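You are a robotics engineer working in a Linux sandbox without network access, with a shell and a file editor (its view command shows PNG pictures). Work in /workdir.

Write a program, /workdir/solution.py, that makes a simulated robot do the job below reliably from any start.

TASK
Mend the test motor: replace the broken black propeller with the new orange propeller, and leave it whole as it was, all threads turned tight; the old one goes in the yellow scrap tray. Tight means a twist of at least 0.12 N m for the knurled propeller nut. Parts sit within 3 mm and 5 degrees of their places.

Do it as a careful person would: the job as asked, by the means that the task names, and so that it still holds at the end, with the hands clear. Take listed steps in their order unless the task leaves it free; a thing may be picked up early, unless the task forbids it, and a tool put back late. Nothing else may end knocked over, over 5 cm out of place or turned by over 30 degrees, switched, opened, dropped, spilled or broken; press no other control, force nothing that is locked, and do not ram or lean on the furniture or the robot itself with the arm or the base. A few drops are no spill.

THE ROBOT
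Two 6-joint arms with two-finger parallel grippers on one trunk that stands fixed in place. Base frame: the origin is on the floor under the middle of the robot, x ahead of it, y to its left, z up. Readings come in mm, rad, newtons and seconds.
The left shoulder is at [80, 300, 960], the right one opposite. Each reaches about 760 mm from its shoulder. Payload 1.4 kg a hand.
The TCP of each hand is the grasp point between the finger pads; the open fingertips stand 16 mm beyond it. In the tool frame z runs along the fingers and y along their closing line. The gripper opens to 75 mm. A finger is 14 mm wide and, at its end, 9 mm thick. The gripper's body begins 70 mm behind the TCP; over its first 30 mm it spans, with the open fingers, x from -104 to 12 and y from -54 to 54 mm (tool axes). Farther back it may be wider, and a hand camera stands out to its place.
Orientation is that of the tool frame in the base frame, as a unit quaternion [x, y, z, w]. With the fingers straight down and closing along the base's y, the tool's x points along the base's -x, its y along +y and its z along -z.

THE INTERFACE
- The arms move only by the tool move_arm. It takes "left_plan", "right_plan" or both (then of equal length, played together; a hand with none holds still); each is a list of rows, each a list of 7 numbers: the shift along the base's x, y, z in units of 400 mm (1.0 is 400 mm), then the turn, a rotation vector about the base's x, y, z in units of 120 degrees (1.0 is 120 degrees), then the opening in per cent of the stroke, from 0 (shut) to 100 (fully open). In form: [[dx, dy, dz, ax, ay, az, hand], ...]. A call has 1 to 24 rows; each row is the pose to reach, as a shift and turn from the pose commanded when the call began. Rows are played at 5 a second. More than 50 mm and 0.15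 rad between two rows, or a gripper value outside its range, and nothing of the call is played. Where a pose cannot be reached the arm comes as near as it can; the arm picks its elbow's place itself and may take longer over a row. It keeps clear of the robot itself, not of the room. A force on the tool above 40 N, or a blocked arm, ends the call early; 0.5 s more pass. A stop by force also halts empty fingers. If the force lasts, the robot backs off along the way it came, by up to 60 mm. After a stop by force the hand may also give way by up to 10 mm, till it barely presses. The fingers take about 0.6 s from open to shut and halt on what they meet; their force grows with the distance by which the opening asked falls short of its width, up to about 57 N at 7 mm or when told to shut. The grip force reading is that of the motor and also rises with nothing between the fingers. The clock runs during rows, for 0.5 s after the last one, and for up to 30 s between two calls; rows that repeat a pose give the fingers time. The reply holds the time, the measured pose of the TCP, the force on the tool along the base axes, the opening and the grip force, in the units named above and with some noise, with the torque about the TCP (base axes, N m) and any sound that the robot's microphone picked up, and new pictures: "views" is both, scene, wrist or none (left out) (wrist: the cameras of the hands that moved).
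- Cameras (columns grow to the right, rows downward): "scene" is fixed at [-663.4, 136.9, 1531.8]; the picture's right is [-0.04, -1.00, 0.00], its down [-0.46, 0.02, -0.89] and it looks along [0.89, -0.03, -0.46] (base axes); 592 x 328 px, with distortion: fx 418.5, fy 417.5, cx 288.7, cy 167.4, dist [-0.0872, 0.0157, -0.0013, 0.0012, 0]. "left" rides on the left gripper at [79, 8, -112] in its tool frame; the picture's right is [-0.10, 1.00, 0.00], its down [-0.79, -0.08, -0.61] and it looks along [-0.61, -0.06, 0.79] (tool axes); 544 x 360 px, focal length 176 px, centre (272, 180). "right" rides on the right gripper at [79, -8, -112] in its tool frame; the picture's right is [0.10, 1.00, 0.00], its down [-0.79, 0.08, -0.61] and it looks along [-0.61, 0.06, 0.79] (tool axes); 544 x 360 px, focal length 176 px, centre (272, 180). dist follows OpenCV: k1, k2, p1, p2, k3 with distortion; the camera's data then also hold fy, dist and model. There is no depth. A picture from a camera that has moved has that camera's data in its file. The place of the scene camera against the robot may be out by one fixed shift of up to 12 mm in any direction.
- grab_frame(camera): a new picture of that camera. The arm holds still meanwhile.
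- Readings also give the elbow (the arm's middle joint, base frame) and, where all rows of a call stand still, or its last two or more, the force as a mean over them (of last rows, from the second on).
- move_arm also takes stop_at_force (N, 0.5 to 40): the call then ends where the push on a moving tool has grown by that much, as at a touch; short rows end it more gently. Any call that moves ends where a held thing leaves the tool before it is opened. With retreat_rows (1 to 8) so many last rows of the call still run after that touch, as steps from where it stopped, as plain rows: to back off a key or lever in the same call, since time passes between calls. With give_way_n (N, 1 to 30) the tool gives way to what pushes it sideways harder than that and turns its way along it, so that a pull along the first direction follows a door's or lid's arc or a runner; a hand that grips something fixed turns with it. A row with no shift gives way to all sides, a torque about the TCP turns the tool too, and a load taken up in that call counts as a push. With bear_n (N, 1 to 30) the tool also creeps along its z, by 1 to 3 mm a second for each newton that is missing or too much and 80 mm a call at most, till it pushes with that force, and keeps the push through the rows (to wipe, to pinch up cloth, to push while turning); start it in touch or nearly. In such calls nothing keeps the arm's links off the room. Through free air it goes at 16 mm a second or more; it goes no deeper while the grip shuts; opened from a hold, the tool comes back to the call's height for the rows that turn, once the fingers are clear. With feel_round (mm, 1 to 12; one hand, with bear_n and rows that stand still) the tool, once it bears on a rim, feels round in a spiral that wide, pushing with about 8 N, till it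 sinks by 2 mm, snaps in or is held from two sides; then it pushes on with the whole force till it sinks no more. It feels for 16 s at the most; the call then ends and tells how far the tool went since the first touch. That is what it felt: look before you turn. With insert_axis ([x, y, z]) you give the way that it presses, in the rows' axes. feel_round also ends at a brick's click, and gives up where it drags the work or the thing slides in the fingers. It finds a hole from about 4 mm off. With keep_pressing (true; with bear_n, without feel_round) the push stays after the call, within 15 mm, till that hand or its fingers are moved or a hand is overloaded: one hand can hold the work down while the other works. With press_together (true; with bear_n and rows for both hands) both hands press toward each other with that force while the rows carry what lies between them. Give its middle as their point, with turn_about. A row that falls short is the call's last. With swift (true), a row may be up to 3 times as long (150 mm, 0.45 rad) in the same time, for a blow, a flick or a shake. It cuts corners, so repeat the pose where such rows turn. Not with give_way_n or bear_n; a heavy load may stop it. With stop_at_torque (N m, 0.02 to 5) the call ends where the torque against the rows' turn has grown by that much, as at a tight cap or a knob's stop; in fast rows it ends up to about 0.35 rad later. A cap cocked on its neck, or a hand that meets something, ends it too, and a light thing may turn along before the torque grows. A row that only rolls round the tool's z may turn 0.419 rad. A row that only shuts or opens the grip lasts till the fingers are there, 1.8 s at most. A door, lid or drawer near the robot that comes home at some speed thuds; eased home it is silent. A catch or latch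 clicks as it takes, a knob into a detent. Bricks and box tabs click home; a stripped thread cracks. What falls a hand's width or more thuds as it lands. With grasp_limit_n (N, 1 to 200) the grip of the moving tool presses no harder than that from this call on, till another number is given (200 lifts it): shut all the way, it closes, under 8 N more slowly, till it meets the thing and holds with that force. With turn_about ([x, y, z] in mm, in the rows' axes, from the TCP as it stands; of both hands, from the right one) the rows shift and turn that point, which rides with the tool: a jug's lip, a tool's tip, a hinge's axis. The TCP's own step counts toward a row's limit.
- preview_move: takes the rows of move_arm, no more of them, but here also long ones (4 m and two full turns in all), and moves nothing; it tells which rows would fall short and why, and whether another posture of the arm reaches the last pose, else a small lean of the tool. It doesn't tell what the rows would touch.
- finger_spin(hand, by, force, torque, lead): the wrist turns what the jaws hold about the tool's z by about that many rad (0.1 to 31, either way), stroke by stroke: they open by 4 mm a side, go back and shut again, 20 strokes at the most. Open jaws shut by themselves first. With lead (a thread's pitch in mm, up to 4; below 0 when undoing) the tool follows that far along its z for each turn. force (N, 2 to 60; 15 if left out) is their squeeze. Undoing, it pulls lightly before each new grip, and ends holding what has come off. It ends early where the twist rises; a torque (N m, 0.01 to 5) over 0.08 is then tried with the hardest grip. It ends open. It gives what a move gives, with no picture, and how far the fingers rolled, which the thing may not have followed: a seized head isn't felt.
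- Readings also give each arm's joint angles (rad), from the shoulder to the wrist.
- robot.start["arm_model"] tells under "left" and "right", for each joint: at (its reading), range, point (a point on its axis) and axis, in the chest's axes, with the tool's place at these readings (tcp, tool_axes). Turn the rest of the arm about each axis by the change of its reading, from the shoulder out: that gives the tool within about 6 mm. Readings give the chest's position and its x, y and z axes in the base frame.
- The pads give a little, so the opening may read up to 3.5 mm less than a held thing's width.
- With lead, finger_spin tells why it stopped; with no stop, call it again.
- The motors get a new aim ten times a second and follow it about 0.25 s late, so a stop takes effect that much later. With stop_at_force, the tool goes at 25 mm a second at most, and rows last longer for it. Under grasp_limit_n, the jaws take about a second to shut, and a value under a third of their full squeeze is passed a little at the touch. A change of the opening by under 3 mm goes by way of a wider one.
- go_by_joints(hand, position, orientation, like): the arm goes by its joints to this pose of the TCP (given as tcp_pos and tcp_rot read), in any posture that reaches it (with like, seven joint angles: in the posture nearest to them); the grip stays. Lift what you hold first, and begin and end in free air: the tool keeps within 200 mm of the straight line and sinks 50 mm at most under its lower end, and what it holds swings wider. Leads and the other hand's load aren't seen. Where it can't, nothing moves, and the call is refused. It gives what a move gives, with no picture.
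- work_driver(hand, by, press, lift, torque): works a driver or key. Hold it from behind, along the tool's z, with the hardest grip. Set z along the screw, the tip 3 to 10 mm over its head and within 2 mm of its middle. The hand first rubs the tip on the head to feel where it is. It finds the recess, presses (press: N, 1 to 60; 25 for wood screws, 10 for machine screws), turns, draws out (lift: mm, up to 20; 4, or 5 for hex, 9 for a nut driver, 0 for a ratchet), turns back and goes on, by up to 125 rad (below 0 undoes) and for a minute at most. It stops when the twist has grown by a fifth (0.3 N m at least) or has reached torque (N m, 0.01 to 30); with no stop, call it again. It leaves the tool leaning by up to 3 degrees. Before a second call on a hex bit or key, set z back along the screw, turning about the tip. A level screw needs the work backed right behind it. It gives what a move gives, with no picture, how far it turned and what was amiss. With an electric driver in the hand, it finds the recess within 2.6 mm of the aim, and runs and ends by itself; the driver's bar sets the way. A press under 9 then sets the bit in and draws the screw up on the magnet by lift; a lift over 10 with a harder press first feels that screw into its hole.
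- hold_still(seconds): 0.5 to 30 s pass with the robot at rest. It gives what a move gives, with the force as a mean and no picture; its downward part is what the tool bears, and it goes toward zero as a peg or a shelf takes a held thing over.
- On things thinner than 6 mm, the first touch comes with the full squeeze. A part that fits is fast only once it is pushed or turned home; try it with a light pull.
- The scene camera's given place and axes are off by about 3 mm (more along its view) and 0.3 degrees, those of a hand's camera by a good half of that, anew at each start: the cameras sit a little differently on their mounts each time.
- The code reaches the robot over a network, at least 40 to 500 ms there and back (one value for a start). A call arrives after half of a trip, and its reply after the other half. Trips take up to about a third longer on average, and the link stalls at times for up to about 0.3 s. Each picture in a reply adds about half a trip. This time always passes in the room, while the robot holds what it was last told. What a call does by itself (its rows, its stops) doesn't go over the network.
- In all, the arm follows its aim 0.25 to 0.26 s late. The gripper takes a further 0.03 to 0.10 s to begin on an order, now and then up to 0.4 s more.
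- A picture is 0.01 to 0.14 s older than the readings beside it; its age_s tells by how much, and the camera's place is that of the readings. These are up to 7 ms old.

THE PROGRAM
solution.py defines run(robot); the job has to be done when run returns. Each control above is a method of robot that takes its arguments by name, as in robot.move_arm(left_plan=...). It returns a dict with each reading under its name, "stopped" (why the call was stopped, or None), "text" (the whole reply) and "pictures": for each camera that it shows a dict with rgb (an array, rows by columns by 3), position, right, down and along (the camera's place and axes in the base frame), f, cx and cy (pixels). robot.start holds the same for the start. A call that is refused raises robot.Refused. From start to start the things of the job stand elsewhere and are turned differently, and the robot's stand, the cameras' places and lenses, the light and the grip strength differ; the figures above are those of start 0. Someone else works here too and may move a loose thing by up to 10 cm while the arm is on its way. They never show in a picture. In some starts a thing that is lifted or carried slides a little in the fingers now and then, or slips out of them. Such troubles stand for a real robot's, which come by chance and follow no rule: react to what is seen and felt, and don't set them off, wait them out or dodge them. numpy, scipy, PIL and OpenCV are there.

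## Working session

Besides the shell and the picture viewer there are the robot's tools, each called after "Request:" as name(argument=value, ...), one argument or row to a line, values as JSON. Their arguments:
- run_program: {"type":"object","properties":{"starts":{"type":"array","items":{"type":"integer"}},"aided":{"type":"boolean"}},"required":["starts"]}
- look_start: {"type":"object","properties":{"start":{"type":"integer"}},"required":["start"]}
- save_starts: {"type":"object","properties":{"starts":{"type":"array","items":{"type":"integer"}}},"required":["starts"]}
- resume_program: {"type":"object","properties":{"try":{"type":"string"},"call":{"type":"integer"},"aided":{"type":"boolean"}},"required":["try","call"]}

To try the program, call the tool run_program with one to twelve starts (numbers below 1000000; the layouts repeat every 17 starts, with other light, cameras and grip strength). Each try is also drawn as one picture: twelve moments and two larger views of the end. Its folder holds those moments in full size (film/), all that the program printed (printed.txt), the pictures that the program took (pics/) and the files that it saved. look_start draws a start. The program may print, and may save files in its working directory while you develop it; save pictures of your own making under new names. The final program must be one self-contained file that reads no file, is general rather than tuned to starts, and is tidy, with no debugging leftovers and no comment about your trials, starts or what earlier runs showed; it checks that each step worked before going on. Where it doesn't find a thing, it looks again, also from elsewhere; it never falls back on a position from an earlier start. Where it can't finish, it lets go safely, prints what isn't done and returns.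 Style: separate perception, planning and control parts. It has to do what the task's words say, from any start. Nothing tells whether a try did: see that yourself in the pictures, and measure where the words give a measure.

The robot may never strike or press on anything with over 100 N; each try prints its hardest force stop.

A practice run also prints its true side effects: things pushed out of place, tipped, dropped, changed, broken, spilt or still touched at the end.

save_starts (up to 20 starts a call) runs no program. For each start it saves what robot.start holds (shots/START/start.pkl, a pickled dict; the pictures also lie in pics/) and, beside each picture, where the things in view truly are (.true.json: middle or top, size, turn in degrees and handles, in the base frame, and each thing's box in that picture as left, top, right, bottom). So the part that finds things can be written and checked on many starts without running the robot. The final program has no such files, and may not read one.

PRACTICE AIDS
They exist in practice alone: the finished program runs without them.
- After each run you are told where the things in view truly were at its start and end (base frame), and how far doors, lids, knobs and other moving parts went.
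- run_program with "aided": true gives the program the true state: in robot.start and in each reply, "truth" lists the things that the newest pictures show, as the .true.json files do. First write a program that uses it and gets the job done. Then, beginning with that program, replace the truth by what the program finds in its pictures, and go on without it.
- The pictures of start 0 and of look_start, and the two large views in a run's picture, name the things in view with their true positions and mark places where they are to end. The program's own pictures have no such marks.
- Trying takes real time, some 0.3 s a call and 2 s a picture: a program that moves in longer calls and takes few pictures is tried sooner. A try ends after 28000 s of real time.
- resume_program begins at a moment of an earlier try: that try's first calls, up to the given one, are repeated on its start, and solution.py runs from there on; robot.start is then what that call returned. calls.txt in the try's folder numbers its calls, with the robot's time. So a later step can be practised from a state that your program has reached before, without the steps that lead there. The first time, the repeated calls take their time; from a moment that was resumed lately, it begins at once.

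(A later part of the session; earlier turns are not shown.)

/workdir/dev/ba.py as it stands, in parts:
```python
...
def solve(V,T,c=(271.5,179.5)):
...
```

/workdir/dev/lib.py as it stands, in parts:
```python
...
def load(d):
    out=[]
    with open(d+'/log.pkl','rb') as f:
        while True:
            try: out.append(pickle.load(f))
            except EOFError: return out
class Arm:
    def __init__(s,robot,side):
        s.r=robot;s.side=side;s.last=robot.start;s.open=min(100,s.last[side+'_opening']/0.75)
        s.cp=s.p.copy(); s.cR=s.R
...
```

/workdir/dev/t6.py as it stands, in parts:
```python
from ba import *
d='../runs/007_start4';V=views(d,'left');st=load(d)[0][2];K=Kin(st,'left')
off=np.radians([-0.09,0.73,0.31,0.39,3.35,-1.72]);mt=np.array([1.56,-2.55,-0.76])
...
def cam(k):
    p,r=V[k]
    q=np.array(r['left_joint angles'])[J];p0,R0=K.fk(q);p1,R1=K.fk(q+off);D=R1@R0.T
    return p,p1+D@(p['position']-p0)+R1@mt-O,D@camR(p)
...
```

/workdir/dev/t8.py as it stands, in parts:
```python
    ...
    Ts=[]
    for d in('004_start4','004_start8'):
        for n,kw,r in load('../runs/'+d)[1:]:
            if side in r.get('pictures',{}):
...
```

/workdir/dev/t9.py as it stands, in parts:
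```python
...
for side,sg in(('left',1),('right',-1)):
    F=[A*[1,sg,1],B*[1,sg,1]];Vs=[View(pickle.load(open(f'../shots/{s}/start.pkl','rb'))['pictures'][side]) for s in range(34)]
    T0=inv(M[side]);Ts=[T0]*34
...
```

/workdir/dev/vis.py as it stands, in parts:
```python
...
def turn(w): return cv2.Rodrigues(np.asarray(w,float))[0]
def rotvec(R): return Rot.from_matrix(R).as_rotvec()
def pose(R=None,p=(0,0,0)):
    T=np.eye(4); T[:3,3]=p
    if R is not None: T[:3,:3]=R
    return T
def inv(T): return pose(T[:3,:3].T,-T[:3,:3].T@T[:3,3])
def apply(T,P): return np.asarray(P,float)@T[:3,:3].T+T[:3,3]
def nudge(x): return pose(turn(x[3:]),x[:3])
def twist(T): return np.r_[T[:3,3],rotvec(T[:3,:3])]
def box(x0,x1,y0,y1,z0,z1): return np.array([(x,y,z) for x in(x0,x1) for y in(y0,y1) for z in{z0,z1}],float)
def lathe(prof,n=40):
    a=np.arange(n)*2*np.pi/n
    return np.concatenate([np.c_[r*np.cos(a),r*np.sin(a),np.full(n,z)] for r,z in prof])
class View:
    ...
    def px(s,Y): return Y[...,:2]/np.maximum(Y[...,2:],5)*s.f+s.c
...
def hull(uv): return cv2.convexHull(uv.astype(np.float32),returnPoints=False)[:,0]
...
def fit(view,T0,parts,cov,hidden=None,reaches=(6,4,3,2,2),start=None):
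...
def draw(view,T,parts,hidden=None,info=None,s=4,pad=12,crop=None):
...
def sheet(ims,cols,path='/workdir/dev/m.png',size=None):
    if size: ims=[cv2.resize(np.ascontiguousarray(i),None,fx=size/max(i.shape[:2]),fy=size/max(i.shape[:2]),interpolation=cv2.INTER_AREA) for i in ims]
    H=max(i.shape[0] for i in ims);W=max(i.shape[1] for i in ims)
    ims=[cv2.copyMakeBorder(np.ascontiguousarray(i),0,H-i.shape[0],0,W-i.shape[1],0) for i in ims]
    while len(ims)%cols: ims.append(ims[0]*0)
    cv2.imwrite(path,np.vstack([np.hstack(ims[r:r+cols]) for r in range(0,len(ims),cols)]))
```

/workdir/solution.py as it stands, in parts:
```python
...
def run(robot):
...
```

View /workdir/dev/m.png

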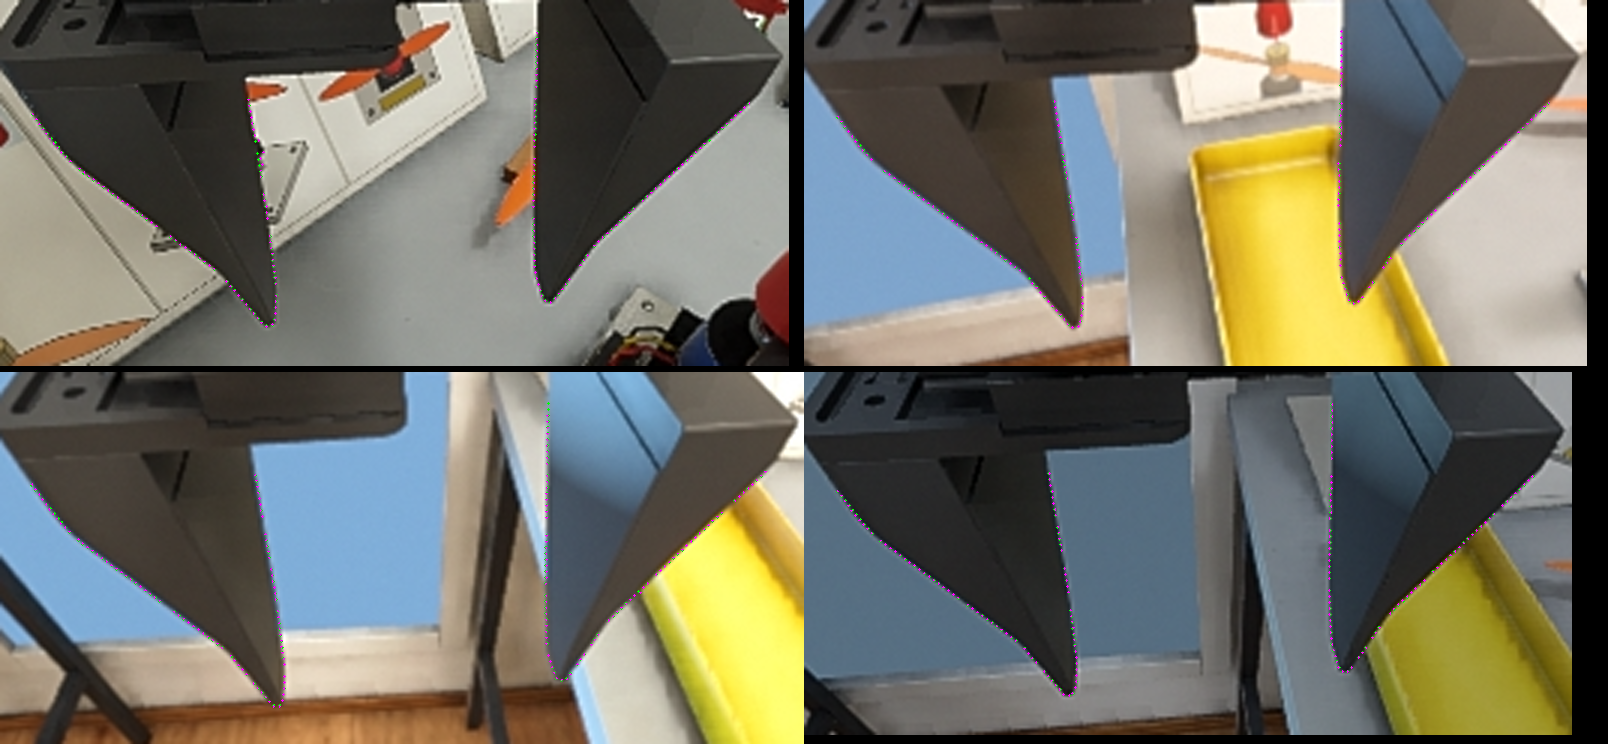

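```bash
cd /workdir/dev; cat >> vis.py <<'E'
import pickle
_f=pickle.load(open('/workdir/dev/fingers.pkl','rb')); FING=[(a+b)/2 for a,b in zip(_f['left'],_f['right'])]
NOM={'left':nudge(np.array([78.7006,7.8193,-113.6023,-0.4966,-0.547,1.6009])),'right':nudge(np.array([78.6127,-7.5789,-112.7802,-0.5336,-0.4837,1.4149]))}
def fingers(side,opening):
    sg=1 if side=='left' else -1
    return [(f+[0,k*(opening-75)/2,0])*[1,sg,1] for f,k in zip(FING,(-1,1))]
def hand_mask(view,mount,side,opening):
    m=np.zeros((view.h,view.w),np.uint8); T=inv(mount)
    for f in fingers(side,opening):
        y=f[-1,1]; extra=np.array([[8,y,-70],[8,f[0,1],-72],[-100,y,-50]])
        uv=view.px(apply(T,np.r_[f,extra])); cv2.fillConvexPoly(m,np.round(uv[hull(uv)]).astype(np.int32),1)
    m[232:,120:425]=1
    return cv2.dilate(m,np.ones((5,5)))>0
def cam_of(p): return pose(Rot.from_matrix(np.c_[p['right'],p['down'],p['along']]).as_matrix(),p['position'])
def calib_mount(views,side):
    X=[]
    for v in views:
        T,H,sc,_=fit(v,inv(NOM[side]),[(f,'dark',True) for f in fingers(side,75)],np.diag([2,2,2,.002,.002,.002])**2,reaches=(8,5,3,2)); X.append(twist(NOM[side]@T))
    return inv(inv(NOM[side])@nudge(np.median(X,0))),np.std(X,0)
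E
cat > t10.py <<'E'
from vis import *; from lib import load; from kin import Kin,J
np.set_printoptions(suppress=True,precision=2,linewidth=200)
OFF={('4','left'):[-0.09,0.73,0.31,0.39,3.35,-1.72],('4','right'):[0.06,-1.13,0.63,0.98,-2.34,-0.24],('8','left'):[-0.17,-0.06,0.93,-4.09,1.11,0.54],('8','right'):[-0.02,-0.72,0.38,-2.38,-3.75,1.79]}
D0=dict(px=50,py=60,pz=6,lx0=-46.5,lx1=-34,ly=35,bx=28,bx1=28,by=28,bz0=46,bz1=49,r=21,z0=59,z1=83,cb=17,cz=110.,c8=17,c16=16,c24=13.7,c30=11,c35=8,c39=4.5,c41=2.3,nr=12)
def parts(D,state):
    P=[(box(-D['px'],D['px'],-D['py'],D['py'],D['pz'],D['pz']),'any'),(box(D['lx0'],D['lx1'],-D['ly'],D['ly'],D['pz'],D['pz']),'yellow')]
    P+=[(box(x-3,x+3,y-3,y+3,6,46),None) for x in(-22,22) for y in(-22,22)]
    P+=[(box(-D['bx'],D['bx1'],-D['by'],D['by'],D['bz0'],D['bz1']),'dark'),(box(22,52,-17,17,20,58),None),(lathe([(21,50),(21,84),(8,92)]),None),(lathe([(D['r'],D['z0']),(D['r'],D['z1'])]),None)]
    P+=[(box(-10,10,-102,102,99,108),None)] if state!='bare' else []
    if state=='cone': P+=[(lathe([(D['cb'],D['cz'])]+[(D[f'c{z}'],110+z) for z in(8,16,24,30,35,39,41)]+[(0.5,152)]),'red')]
    if state=='nut': P+=[(lathe([(D['nr'],109),(D['nr'],121)]),'yellow')]
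    return P
S=[]
for run,st,state,sl,c in(('004_start4','4','cone',slice(None),(400,40)),('004_start8','8','cone',slice(None),(400,-60)),('003_start4','4','cone',slice(3,None),(400,40)),('007_start4','4','nut',slice(5,12),(400,40))):
    L=load('../runs/'+run) if run[:3]!='003' else None
    if L is None: continue
    for side in('left','right'):
        K=Kin(L[0][2],side);off=np.radians(OFF[st,side]);rs=[r for n,kw,r in L[1:] if side in r.get('pictures',{})][sl]
        if not rs: continue
        vs=[View(r['pictures'][side]) for r in rs]
        mount,sd=calib_mount(vs if run[:3]=='004' else [View(L[0][2]['pictures'][side])],side);print(run,side,mount[:3,3]-NOM[side][:3,3],sd[:3])
        cams=[]
        for r in rs:
            q=np.array(r[side+'_joint angles'])[J];p0,R0=K.fk(q);p1,R1=K.fk(q+off)
            cams.append(pose(R1,p1)@inv(pose(R0,p0))@cam_of(r['pictures'][side])@inv(NOM[side])@mount)
        O=pose(None,[c[0],c[1],735]);big=np.diag([10,10,10,.04,.04,.04])**2;best=(0,)
        hid=[hand_mask(v,mount,side,r[side+'_opening']) for v,r in zip(vs,rs)]
        k=0 if run[:3]=='007' else 0
        for dx in(-10,0,10):
            for dy in(-12,0,12):
              for dz in (-10,5):
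                T,H,sc,info=fit(vs[k],inv(cams[k])@O@pose(None,[dx,dy,dz]),parts(D0,state),big,hid[k],reaches=(10,8,6,4,3,2))
                if sc>best[0]: best=(sc,cams[k]@T)
        O=best[1];scs=[]
        for v,cam,h,r in zip(vs,cams,hid,rs):
            T,H,sc,info=fit(v,inv(cam)@O,parts(D0,state),np.diag([3,3,3,.015,.015,.015])**2,h);scs.append(sc)
            if sc>0.45 and len(info[0])>60: S.append(dict(v=v,T=T,h=h,state=state,key=(run,side),r=r,mount=mount,K=K))
        print(np.array(scs))
def sdist(v,T,pts,goal):
    uv=v.px(apply(T,pts));a=uv[hull(uv)];e=np.roll(a,-1,0)-a;n=np.c_[e[:,1],-e[:,0]]/np.linalg.norm(e,axis=1)[:,None]
    return ((goal[:,None]-a)*n).sum(2).max(1)
D=dict(D0);keys=list(D)
for rnd in range(8):
    A=np.eye(len(keys))/2**2;b=np.array([D0[k]-D[k] for k in keys])/2**2
    for k in('px','py'): i=keys.index(k);A[i,i]+=0.0
    PP={st:[parts(D,st)]+[parts({**D,k:D[k]+0.05},st) for k in keys] for st in('cone','nut')}
    for s in S:
        v=s['v'];pp=PP[s['state']];s['T'],H,s['sc'],info=fit(v,s['T'],pp[0],np.diag([5,5,5,.03,.03,.03])**2,s['h'],reaches=(3,2));P,N,K,goal,r,g=s['info']=info;T=s['T']
        Jd=np.zeros((len(r),len(keys)))
        for j in range(len(keys)):
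            for k in set(K):
                if not np.array_equal(pp[0][k][0],pp[j+1][k][0]): m=K==k;Jd[m,j]=(sdist(v,T,pp[0][k][0],goal[m])-sdist(v,T,pp[j+1][k][0],goal[m]))/0.05
        Y=apply(T,P);G=np.c_[N,-(N*Y[:,:2]).sum(1)/Y[:,2]]*(v.f/Y[:,2:])@T[:3,:3];Jm=np.c_[G,np.cross(P,G)];w=np.clip((g-5)/15,0,1)/(1+(r/.5)**2)/.5**2
        Jd=Jd-Jm@np.linalg.solve(Jm.T@(Jm*w[:,None])+1e-3*np.eye(6),Jm.T@(Jd*w[:,None]))
        A+=Jd.T@(Jd*w[:,None]);b+=Jd.T@(w*r)
    for k,val in(('py',60),): i=keys.index(k);A[i,i]+=1e4;b[i]+=1e4*(val-D[k])
    x=np.linalg.solve(A,b);D={k:D[k]+d for k,d in zip(keys,x)}
print({k:(round(float(v),2),round(float(s),2)) for (k,v),s in zip(D.items(),np.sqrt(np.diag(np.linalg.inv(A))))});print(len(S),np.mean([s['sc'] for s in S]))
pickle.dump([{k:v for k,v in s.items() if k in('T','key','r','mount','K','sc','state')} for s in S],open('standfits.pkl','wb'))
sheet([draw(s['v'],s['T'],parts(D,s['state']),s['h'],s['info'],s=5) for s in S[::len(S)//7][:6]+S[-4:-2]],4,size=480)
E
time python3 t10.py
```

```text
004_start4 left [ 0.52 -1.98 -0.47] [0.05 0.03 0.14]
[0.94 0.94 0.88 0.92 0.95 0.92 0.84 0.98 0.95 0.93 0.91 0.94 0.96 0.89 0.92 0.87 0.94 0.94 0.9  0.96 0.93 0.96 0.95]
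004_start4 right [ 1.25 -0.9  -2.53] [0.05 0.02 0.16]
[0.89 0.88 0.82 0.88 0.83 1.   0.93 0.81 0.81 0.96 0.95 0.94 0.9  0.95 0.76 0.85 0.76 0.67 0.68 0.74 0.75 0.94 0.69]
004_start8 left [ 1.57 -2.33 -2.16] [0.06 0.04 0.16]
[0.91 0.94 0.88 0.94 0.97 0.92 0.83 0.96 0.86 0.97 0.91 0.89 0.98 0.95 0.87 0.85 0.91 0.88 0.77 0.89 0.9  0.89 0.92]
004_start8 right [-0.76 -1.89  0.86] [0.04 0.02 0.12]
[0.92 0.91 0.95 0.87 0.88 0.89 0.94 0.93 0.94 0.94 0.91 0.93 0.86 0.92 0.85 0.88 0.84 0.87 0.87 0.85 0.85 0.87 0.89]
007_start4 left [ 0.48 -1.98 -0.52] [0. 0. 0.]
[0.96 0.77 0.6  0.93 0.85 0.93 0.94]
{'px': (50.01, 0.03), 'py': (60.0, 0.01), 'pz': (7.32, 0.12), 'lx0': (-46.03, 0.03), 'lx1': (-33.49, 0.03), 'ly': (34.86, 0.03), 'bx': (27.27, 0.03), 'bx1': (27.88, 0.08), 'by': (27.57, 0.02), 'bz0': (44.36, 0.12), 'bz1': (47.68, 0.14), 'r': (21.0, 2.0), 'z0': (59.0, 2.0), 'z1': (83.0, 2.0), 'cb': (17.29, 0.03), 'cz': (110.44, 0.12), 'c8': (17.0, 2.0), 'c16': (17.23, 0.02), 'c24': (15.29, 0.04), 'c30': (12.91, 0.05), 'c35': (9.84, 0.08), 'c39': (6.45, 0.12), 'c41': (4.1, 0.22), 'nr': (11.36, 0.04)}
99 0.9821164941146356
real	0m37.068s
user	0m35.690s
sys	0m1.528s
```

View /workdir/dev/m.png

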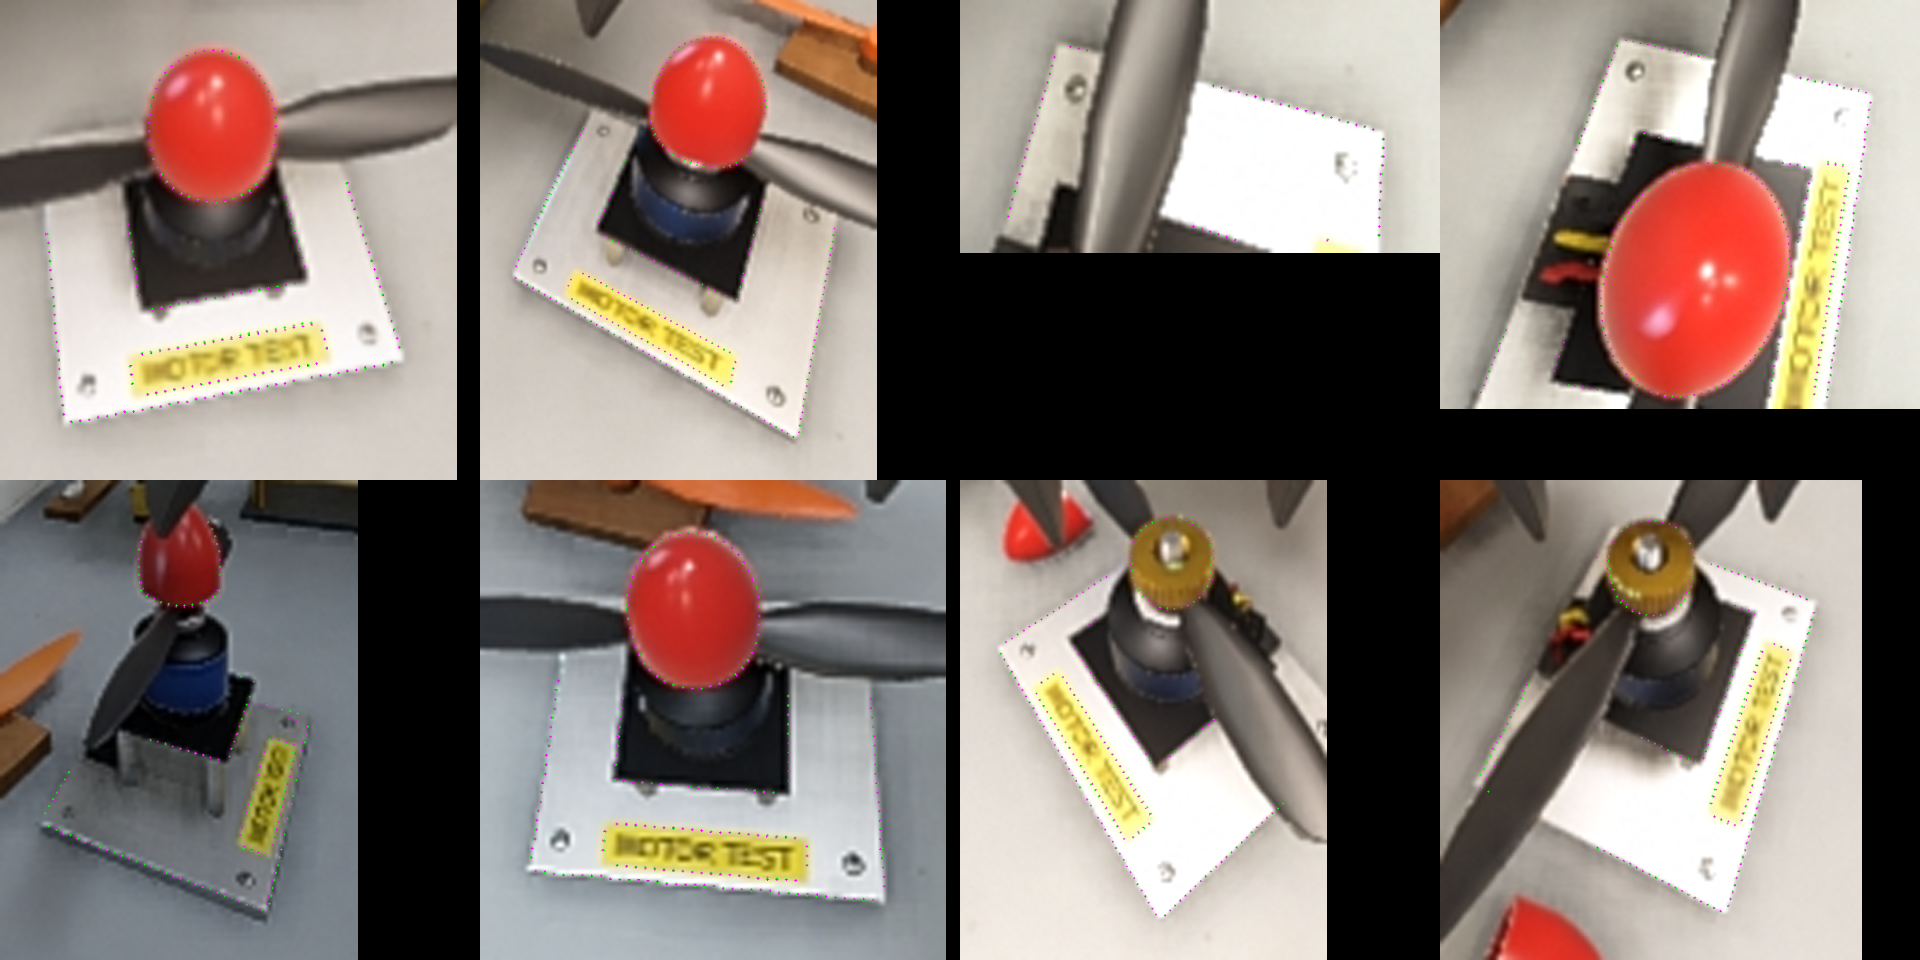

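```bash
cd /workdir/dev; cat > t11.py <<'E'
from vis import *; from kin import *
from scipy.optimize import least_squares
np.set_printoptions(suppress=True,precision=2,linewidth=200)
S=pickle.load(open('standfits.pkl','rb'))
def gravity(K,q):
    p,R,P,A=K.fk(q,True)
    ms=[(1.0,(P[1]+P[2])/2,1),(1.0,(P[2]+P[3])/2,2),(0.4,P[4],3),(0.35,P[5],4),(0.6,p+R@np.array([-35,0,-95.]),5)]
    t=np.zeros(6)
    for m,c,k in ms:
        for i in range(k+1): t[i]+=A[i]@np.cross((c-P[i])/1000,[0,0,-9.81*m])
    return t
for key in dict.fromkeys(s['key'] for s in S):
    if key[0][:3]!='004': continue
    ss=[s for s in S if s['key']==key and abs(s['T'][1,3]/s['T'][2,3])<0.75];side=key[1];K=ss[0]['K'];c=(400,40) if key[0][-1]=='4' else (400,-60)
    Q=np.array([np.array(s['r'][side+'_joint angles'])[J] for s in ss]);G=np.array([gravity(K,q) for q in Q]);dQ=np.sign(np.diff(np.vstack([Q[:1],Q]),axis=0))
    B=[inv(pose(*K.fk(q)[::-1]))@cam_of(s['r']['pictures'][side])@inv(NOM[side]) for q,s in zip(Q,ss)]
    def res(x,mode):
        O=pose(turn([0,0,x[9]]),np.r_[c,740]+x[6:9]) if mode<3 else pose(None,np.r_[c,740]);out=[]
        for i,s in enumerate(ss):
            dq=x[:6]+(x[10:16]*G[i] if mode>0 else 0)+(x[16:22]*dQ[i] if mode>1 else 0)
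            tool=pose(*K.fk(Q[i]+dq)[::-1])@B[i]
            seen=O@inv(s['T'])@inv(s['mount'])
            out.append(np.r_[seen[:3,3]-tool[:3,3],np.degrees(rotvec(seen[:3,:3]@tool[:3,:3].T))])
        return np.array(out)
    print(key,len(ss),'G',G.mean(0),G.std(0))
    for mode in range(4):
        x=least_squares(lambda x:np.r_[(res(x,mode)*[1,1,1,4,4,4]).ravel(),x[:6]/0.05,x[10:]/0.02],np.zeros(22),x_scale='jac',loss='soft_l1').x
        print(' ',mode,'rms',np.sqrt((res(x,mode)**2).mean(0)),'off',np.degrees(x[:6]),'O',x[6:9],np.degrees(x[9]).round(2),np.degrees(x[10:16]) if mode else '',np.degrees(x[16:]) if mode>1 else '')
E
python3 t11.py
```

```text
('004_start4', 'left') 20 G [ 0.    7.88  4.84  0.28 -0.01  0.  ] [0.   1.   0.22 0.22 0.07 0.  ]
  0 rms [0.79 1.77 0.99 0.22 0.23 0.24] off [ 0.35 -0.69  1.46 -0.    4.29 -1.64] O [-0.44 10.29 -2.07] 1.21  
  1 rms [0.85 1.61 0.82 0.27 0.21 0.24] off [ 0.25 -0.73  3.2   0.33  4.28 -1.88] O [-0.76 11.31  0.85] 1.09 [ 0.   -0.02 -0.44  0.85  0.53  0.13] 
  2 rms [0.68 1.62 0.84 0.26 0.21 0.21] off [ 0.4  -0.14  2.63  0.03  4.29 -1.79] O [-0.18  9.6  -1.34] 1.01 [ 0.   -0.05 -0.33  0.75  0.35  0.12] [-0.1   0.01 -0.    0.02 -0.11  0.03]
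  3 rms [0.73 1.65 1.02 0.31 0.26 0.21] off [ 1.42  1.8  -0.9   0.93  4.28 -1.8 ] O [ 110.78 -281.03  -71.78] 3658.14 [-0.   -0.12 -0.07  0.71  0.09  0.11] [-0.12  0.04  0.05 -0.   -0.12  0.03]
('004_start4', 'right') 11 G [ 0.    8.88  4.66  0.13  0.07 -0.  ] [0.   0.84 0.18 0.19 0.05 0.01]
  0 rms [0.96 1.35 1.35 0.28 0.28 0.17] off [ 0.45 -0.76 -0.16  2.38 -2.2  -1.09] O [-16.14   7.79   6.44] 2.25  
  1 rms [0.87 1.29 0.97 0.28 0.19 0.17] off [ 0.29 -0.52  1.4   2.17 -2.22 -0.83] O [-13.41   7.56   5.9 ] 1.82 [ 0.    0.01 -0.4   1.47  0.43 -0.08] 
  2 rms [0.77 1.03 0.95 0.26 0.19 0.15] off [ 0.14 -0.08  1.02  2.15 -2.24 -0.62] O [-11.1    7.24   5.21] 1.43 [-0.   -0.01 -0.38  1.45  0.41 -0.04] [-0.14 -0.01 -0.01 -0.01 -0.02 -0.04]
  3 rms [0.82 1.11 0.95 0.26 0.19 0.15] off [-1.34  1.12  0.45  1.44 -2.23 -0.67] O [ 50.37  70.54 -57.52] -5771.03 [-0.   -0.06 -0.27  1.33  0.39 -0.02] [-0.15 -0.    0.01 -0.   -0.01 -0.04]
('004_start8', 'left') 16 G [0.   7.92 4.88 0.33 0.01 0.  ] [0.   1.   0.22 0.22 0.06 0.  ]
  0 rms [1.17 1.08 0.53 0.21 0.27 0.23] off [ 0.17 -1.1  -0.96 -1.26  1.01  0.73] O [10.49  1.55 10.5 ] 0.2  
  1 rms [1.25 1.14 0.58 0.17 0.23 0.23] off [ 0.19 -0.29 -0.99 -1.21  0.99  0.54] O [11.24  0.49 10.63] 0.0 [-0.   -0.05 -0.12  0.53  0.05  0.07] 
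  2 rms [1.05 1.22 0.46 0.18 0.23 0.2 ] off [-0.08  0.21 -0.39 -1.78  1.01  0.52] O [14.12  1.29  7.42] 0.25 [ 0.   -0.07 -0.19  0.45 -0.06  0.06] [-0.09 -0.11 -0.07 -0.03 -0.09  0.01]
  3 rms [1.53 1.57 0.63 0.33 0.28 0.2 ] off [ 1.22 -3.37  6.91 -4.32  1.19  1.56] O [469.6  106.44  21.08] 28336.78 [-0.    0.09 -0.67  0.36  0.74  0.08] [-0.07 -0.13 -0.1   0.01 -0.12  0.03]
('004_start8', 'right') 23 G [0.   8.59 4.63 0.09 0.04 0.  ] [0.   0.81 0.18 0.19 0.06 0.01]
  0 rms [0.8  0.74 0.75 0.29 0.28 0.24] off [-0.04 -0.29 -0.1  -2.01 -3.67  1.56] O [ 6.34 12.03  4.56] 1.99  
  1 rms [0.67 0.8  0.74 0.24 0.13 0.24] off [ 0.19 -0.17  0.01 -1.71 -3.68  1.72] O [ 5.98 13.79  5.94] 2.07 [-0.    0.   -0.14  1.17  0.86  0.13] 
  2 rms [0.59 0.63 0.72 0.23 0.12 0.17] off [ 0.14  0.48 -0.49 -1.87 -3.68  1.86] O [ 7.38 14.11  4.5 ] 1.85 [-0.   -0.04 -0.08  1.14  0.79  0.27] [-0.11  0.04  0.01 -0.   -0.07 -0.1 ]
  3 rms [1.91 1.14 0.87 0.32 0.3  0.18] off [-0.99 -4.56  9.21 -4.66 -3.69  2.55] O [  35.88   29.87 -474.95] -50956.01 [-0.    0.16 -0.84  1.35  0.64  0.2 ] [-0.1   0.04 -0.01  0.05 -0.12 -0.09]
```

```bash
cd /workdir; ls; ls dev runs; cat dev/lib.py dev/kin.py
```

```text
dev
pics
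runs
shots
solution.py
src
start0
dev:
__pycache__
ba.py
fingers.pkl
kin.py
lib.py
m.png
m2.png
mont.py
sheet.py
sheet_left0.png
sheet_left1.png
sheet_right0.png
sheet_right1.png
sheet_scene0.png
sheet_scene1.png
standfits.pkl
t1.py
t10.py
t11.py
t2.py
t3.py
t4.py
t5.py
t6.py
t7.py
t8.py
t9.py
tr.py
vis.py

runs:
002_start1
003_start4
004_start4
004_start8
005_start8
006_start4
007_start4
008_start4
import numpy as np, pickle, os
from scipy.spatial.transform import Rotation as Rot
DOWN=Rot.from_quat([0,1,0,0])
def rx(d): return Rot.from_euler('x',d,degrees=True)
def ry(d): return Rot.from_euler('y',d,degrees=True)
def rz(d): return Rot.from_euler('z',d,degrees=True)
class Log:
    """wraps the robot, pickles every reply"""
    def __init__(s,r): s.r=r; s.start=r.start; s.Refused=r.Refused; s.f=open('log.pkl','wb'); s.n=0; s.put('start',{},r.start)
    def put(s,name,kw,rep):
        pickle.dump((name,kw,rep),s.f); s.f.flush()
    def __getattr__(s,name):
        def f(**kw):
            rep=getattr(s.r,name)(**kw); s.n+=1; s.put(name,kw,rep); return rep
        return f
def load(d):
    out=[]
    with open(d+'/log.pkl','rb') as f:
        while True:
            try: out.append(pickle.load(f))
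            except EOFError: return out
class Arm:
    def __init__(s,robot,side):
        s.r=robot;s.side=side;s.last=robot.start;s.open=min(100,s.last[side+'_opening']/0.75)
        s.cp=s.p.copy(); s.cR=s.R
    @property
    def p(s): return np.array(s.last[s.side+'_tcp_pos'])
    @property
    def R(s): return Rot.from_quat(s.last[s.side+'_tcp_rot'])
    def show(s,tag=''):
        L=s.last;k=s.side
        print(tag,'t',L['t'],'p',s.p,'err',(s.p-s.cp).round(1),np.degrees((s.R*s.cR.inv()).as_rotvec()).round(1),'F',L[k+'_contact_force'],'M',L[k+'_moment'],'op',L[k+'_opening'],L[k+'_grip_force'],L['stopped'])
    def extra(s):
        skip=('t:','left_','right_','chest','head','left joints','right joints','truth')
        return ' | '.join(l[:400] for l in s.last['text'].split('\n') if not l.startswith(skip))
    def play(s,poses,views=None,**k):
        rows=[list((np.array(p)-s.cp)/400)+list((R*s.cR.inv()).as_rotvec()/(2*np.pi/3))+[s.open] for p,R in poses]
        kw={s.side+'_plan':[[float(x) for x in r] for r in rows]}
        if views: kw['views']=views
        s.last=s.r.move_arm(**kw,**k)
        s.cp=np.array(poses[-1][0],float); s.cR=poses[-1][1]
        return s.last
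    def go(s,p,R=None,views=None,step=35,hold=0,tag='go',**k):
        R=s.cR if R is None else R
        d=np.array(p,float)-s.cp; w=(R*s.cR.inv()).as_rotvec()
        n=int(max(np.linalg.norm(d)/step,np.linalg.norm(w)/0.12))+1
        poses=[(s.cp+d*(i+1)/n,Rot.from_rotvec(w*(i+1)/n)*s.cR) for i in range(n)]
        poses+=[poses[-1]]*hold
        while len(poses)>24:
            s.play(poses[:24],**k); poses=poses[24:]
        s.play(poses,views,**k); s.show(tag)
        e=s.extra()
        if e: print('    ',e)
        return s.last
from kin import Kin,J,rodr
BAND=np.array([3,11,6.5,5.5,5,6])/1000
class TArm(Arm):
    """arm in the corrected frame"""
    def __init__(s,robot,side,off,start=None):
        super().__init__(robot,side); s.K=Kin(start or robot.start,side); s.off=np.radians(off)
    @property
    def q(s):
        q=np.array(s.last[s.side+'_joint angles'])[J]
        return q
    def pose(s): return s.K.fk(s.q+s.off)
    def show(s,tag=''):
        L=s.last;k=s.side;p,R=s.pose()
        print(tag,'t',L['t'],'p',p.round(1),'tilt',np.degrees(R[:2,2]).round(1),'yaw',round(np.degrees(np.arctan2(-R[1,0],-R[0,0])),1),'F',L[k+'_contact_force'],'M',L[k+'_moment'],'op',L[k+'_opening'],L[k+'_grip_force'],L['stopped'] or '')
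    def sync(s): s.cp,R=s.K.fk(s.q); s.cR=Rot.from_matrix(R)
    def to(s,p,R,views=None,tol=None,**k):
        q,e=s.K.ik(np.array(p,float),R.as_matrix(),s.q+s.off); q=q-s.off
        assert e<1 and s.K.margin(q).min()>0.02,(q,e)
        for i in range(12 if tol else 1):
            d=q-s.q
            pc,Rc=s.K.fk(q+BAND*np.clip(d/0.002,-1,1)*(1 if tol else 0))
            s.go(pc,Rot.from_matrix(Rc),views=None if tol else views,hold=1,tag=f'  to{i}',**k)
            if tol and np.linalg.norm(s.pose()[0]-p)<tol: break
        if tol and views: s.go(s.cp,views=views)
    def grip(s,mm,views=None,**k):
        s.open=mm/0.75; s.go(s.cp,hold=2,views=views,tag='grip',**k)
    def call(s,name,**k):
        s.last=getattr(s.r,name)(hand=s.side,**k); s.show(name); print('    ',s.extra()); s.sync(); return s.last
import numpy as np
from scipy.spatial.transform import Rotation as Rot
J=[0,1,3,4,5,6]
def rodr(w):
    t=np.linalg.norm(w)
    if t<1e-12: return np.eye(3)
    k=w/t;K=np.array([[0,-k[2],k[1]],[k[2],0,-k[0]],[-k[1],k[0],0]])
    return np.eye(3)+np.sin(t)*K+(1-np.cos(t))*K@K
class Kin:
    def __init__(s,start,side):
        m=start['arm_model'][side]; o=np.array(start['chest position'],float)
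        s.at=np.array(m['at'])[J]; s.rng=np.array(m['range'])[J]
        s.pt=np.array(m['point'])[J]+o; s.ax=np.array(m['axis'])[J]; s.ax/=np.linalg.norm(s.ax,axis=1)[:,None]
        s.tcp=np.array(m['tcp'])+o; s.R0=Rot.from_matrix(np.array(m['tool_axes']).T).as_matrix()
    def fk(s,q,full=False):
        R=np.eye(3);t=np.zeros(3);P=[];A=[]
        for i in range(6):
            P.append(R@s.pt[i]+t);A.append(R@s.ax[i])
            r=rodr(s.ax[i]*(q[i]-s.at[i])); t=t+R@(s.pt[i]-r@s.pt[i]); R=R@r
        p=R@s.tcp+t;R=R@s.R0
        return (p,R,np.array(P),np.array(A)) if full else (p,R)
    def jac(s,q):
        p,R,P,A=s.fk(q,True); return np.vstack([np.cross(A,p-P).T,A.T])
    def ik(s,p,R,q=None):
        q=s.at.copy() if q is None else np.array(q,float)
        W=np.array([1,1,1,200,200,200.])
        for _ in range(60):
            pp,RR=s.fk(q); e=np.r_[p-pp,Rot.from_matrix(R@RR.T).as_rotvec()]*W
            if np.linalg.norm(e)<0.01: break
            Jm=s.jac(q)*W[:,None]; d=np.linalg.solve(Jm.T@Jm+4*np.eye(6),Jm.T@e); q=q+d*min(1,0.3/np.abs(d).max())
        return q,np.linalg.norm(e)
    def margin(s,q): return np.minimum(q-s.rng[:,0],s.rng[:,1]-q)
```

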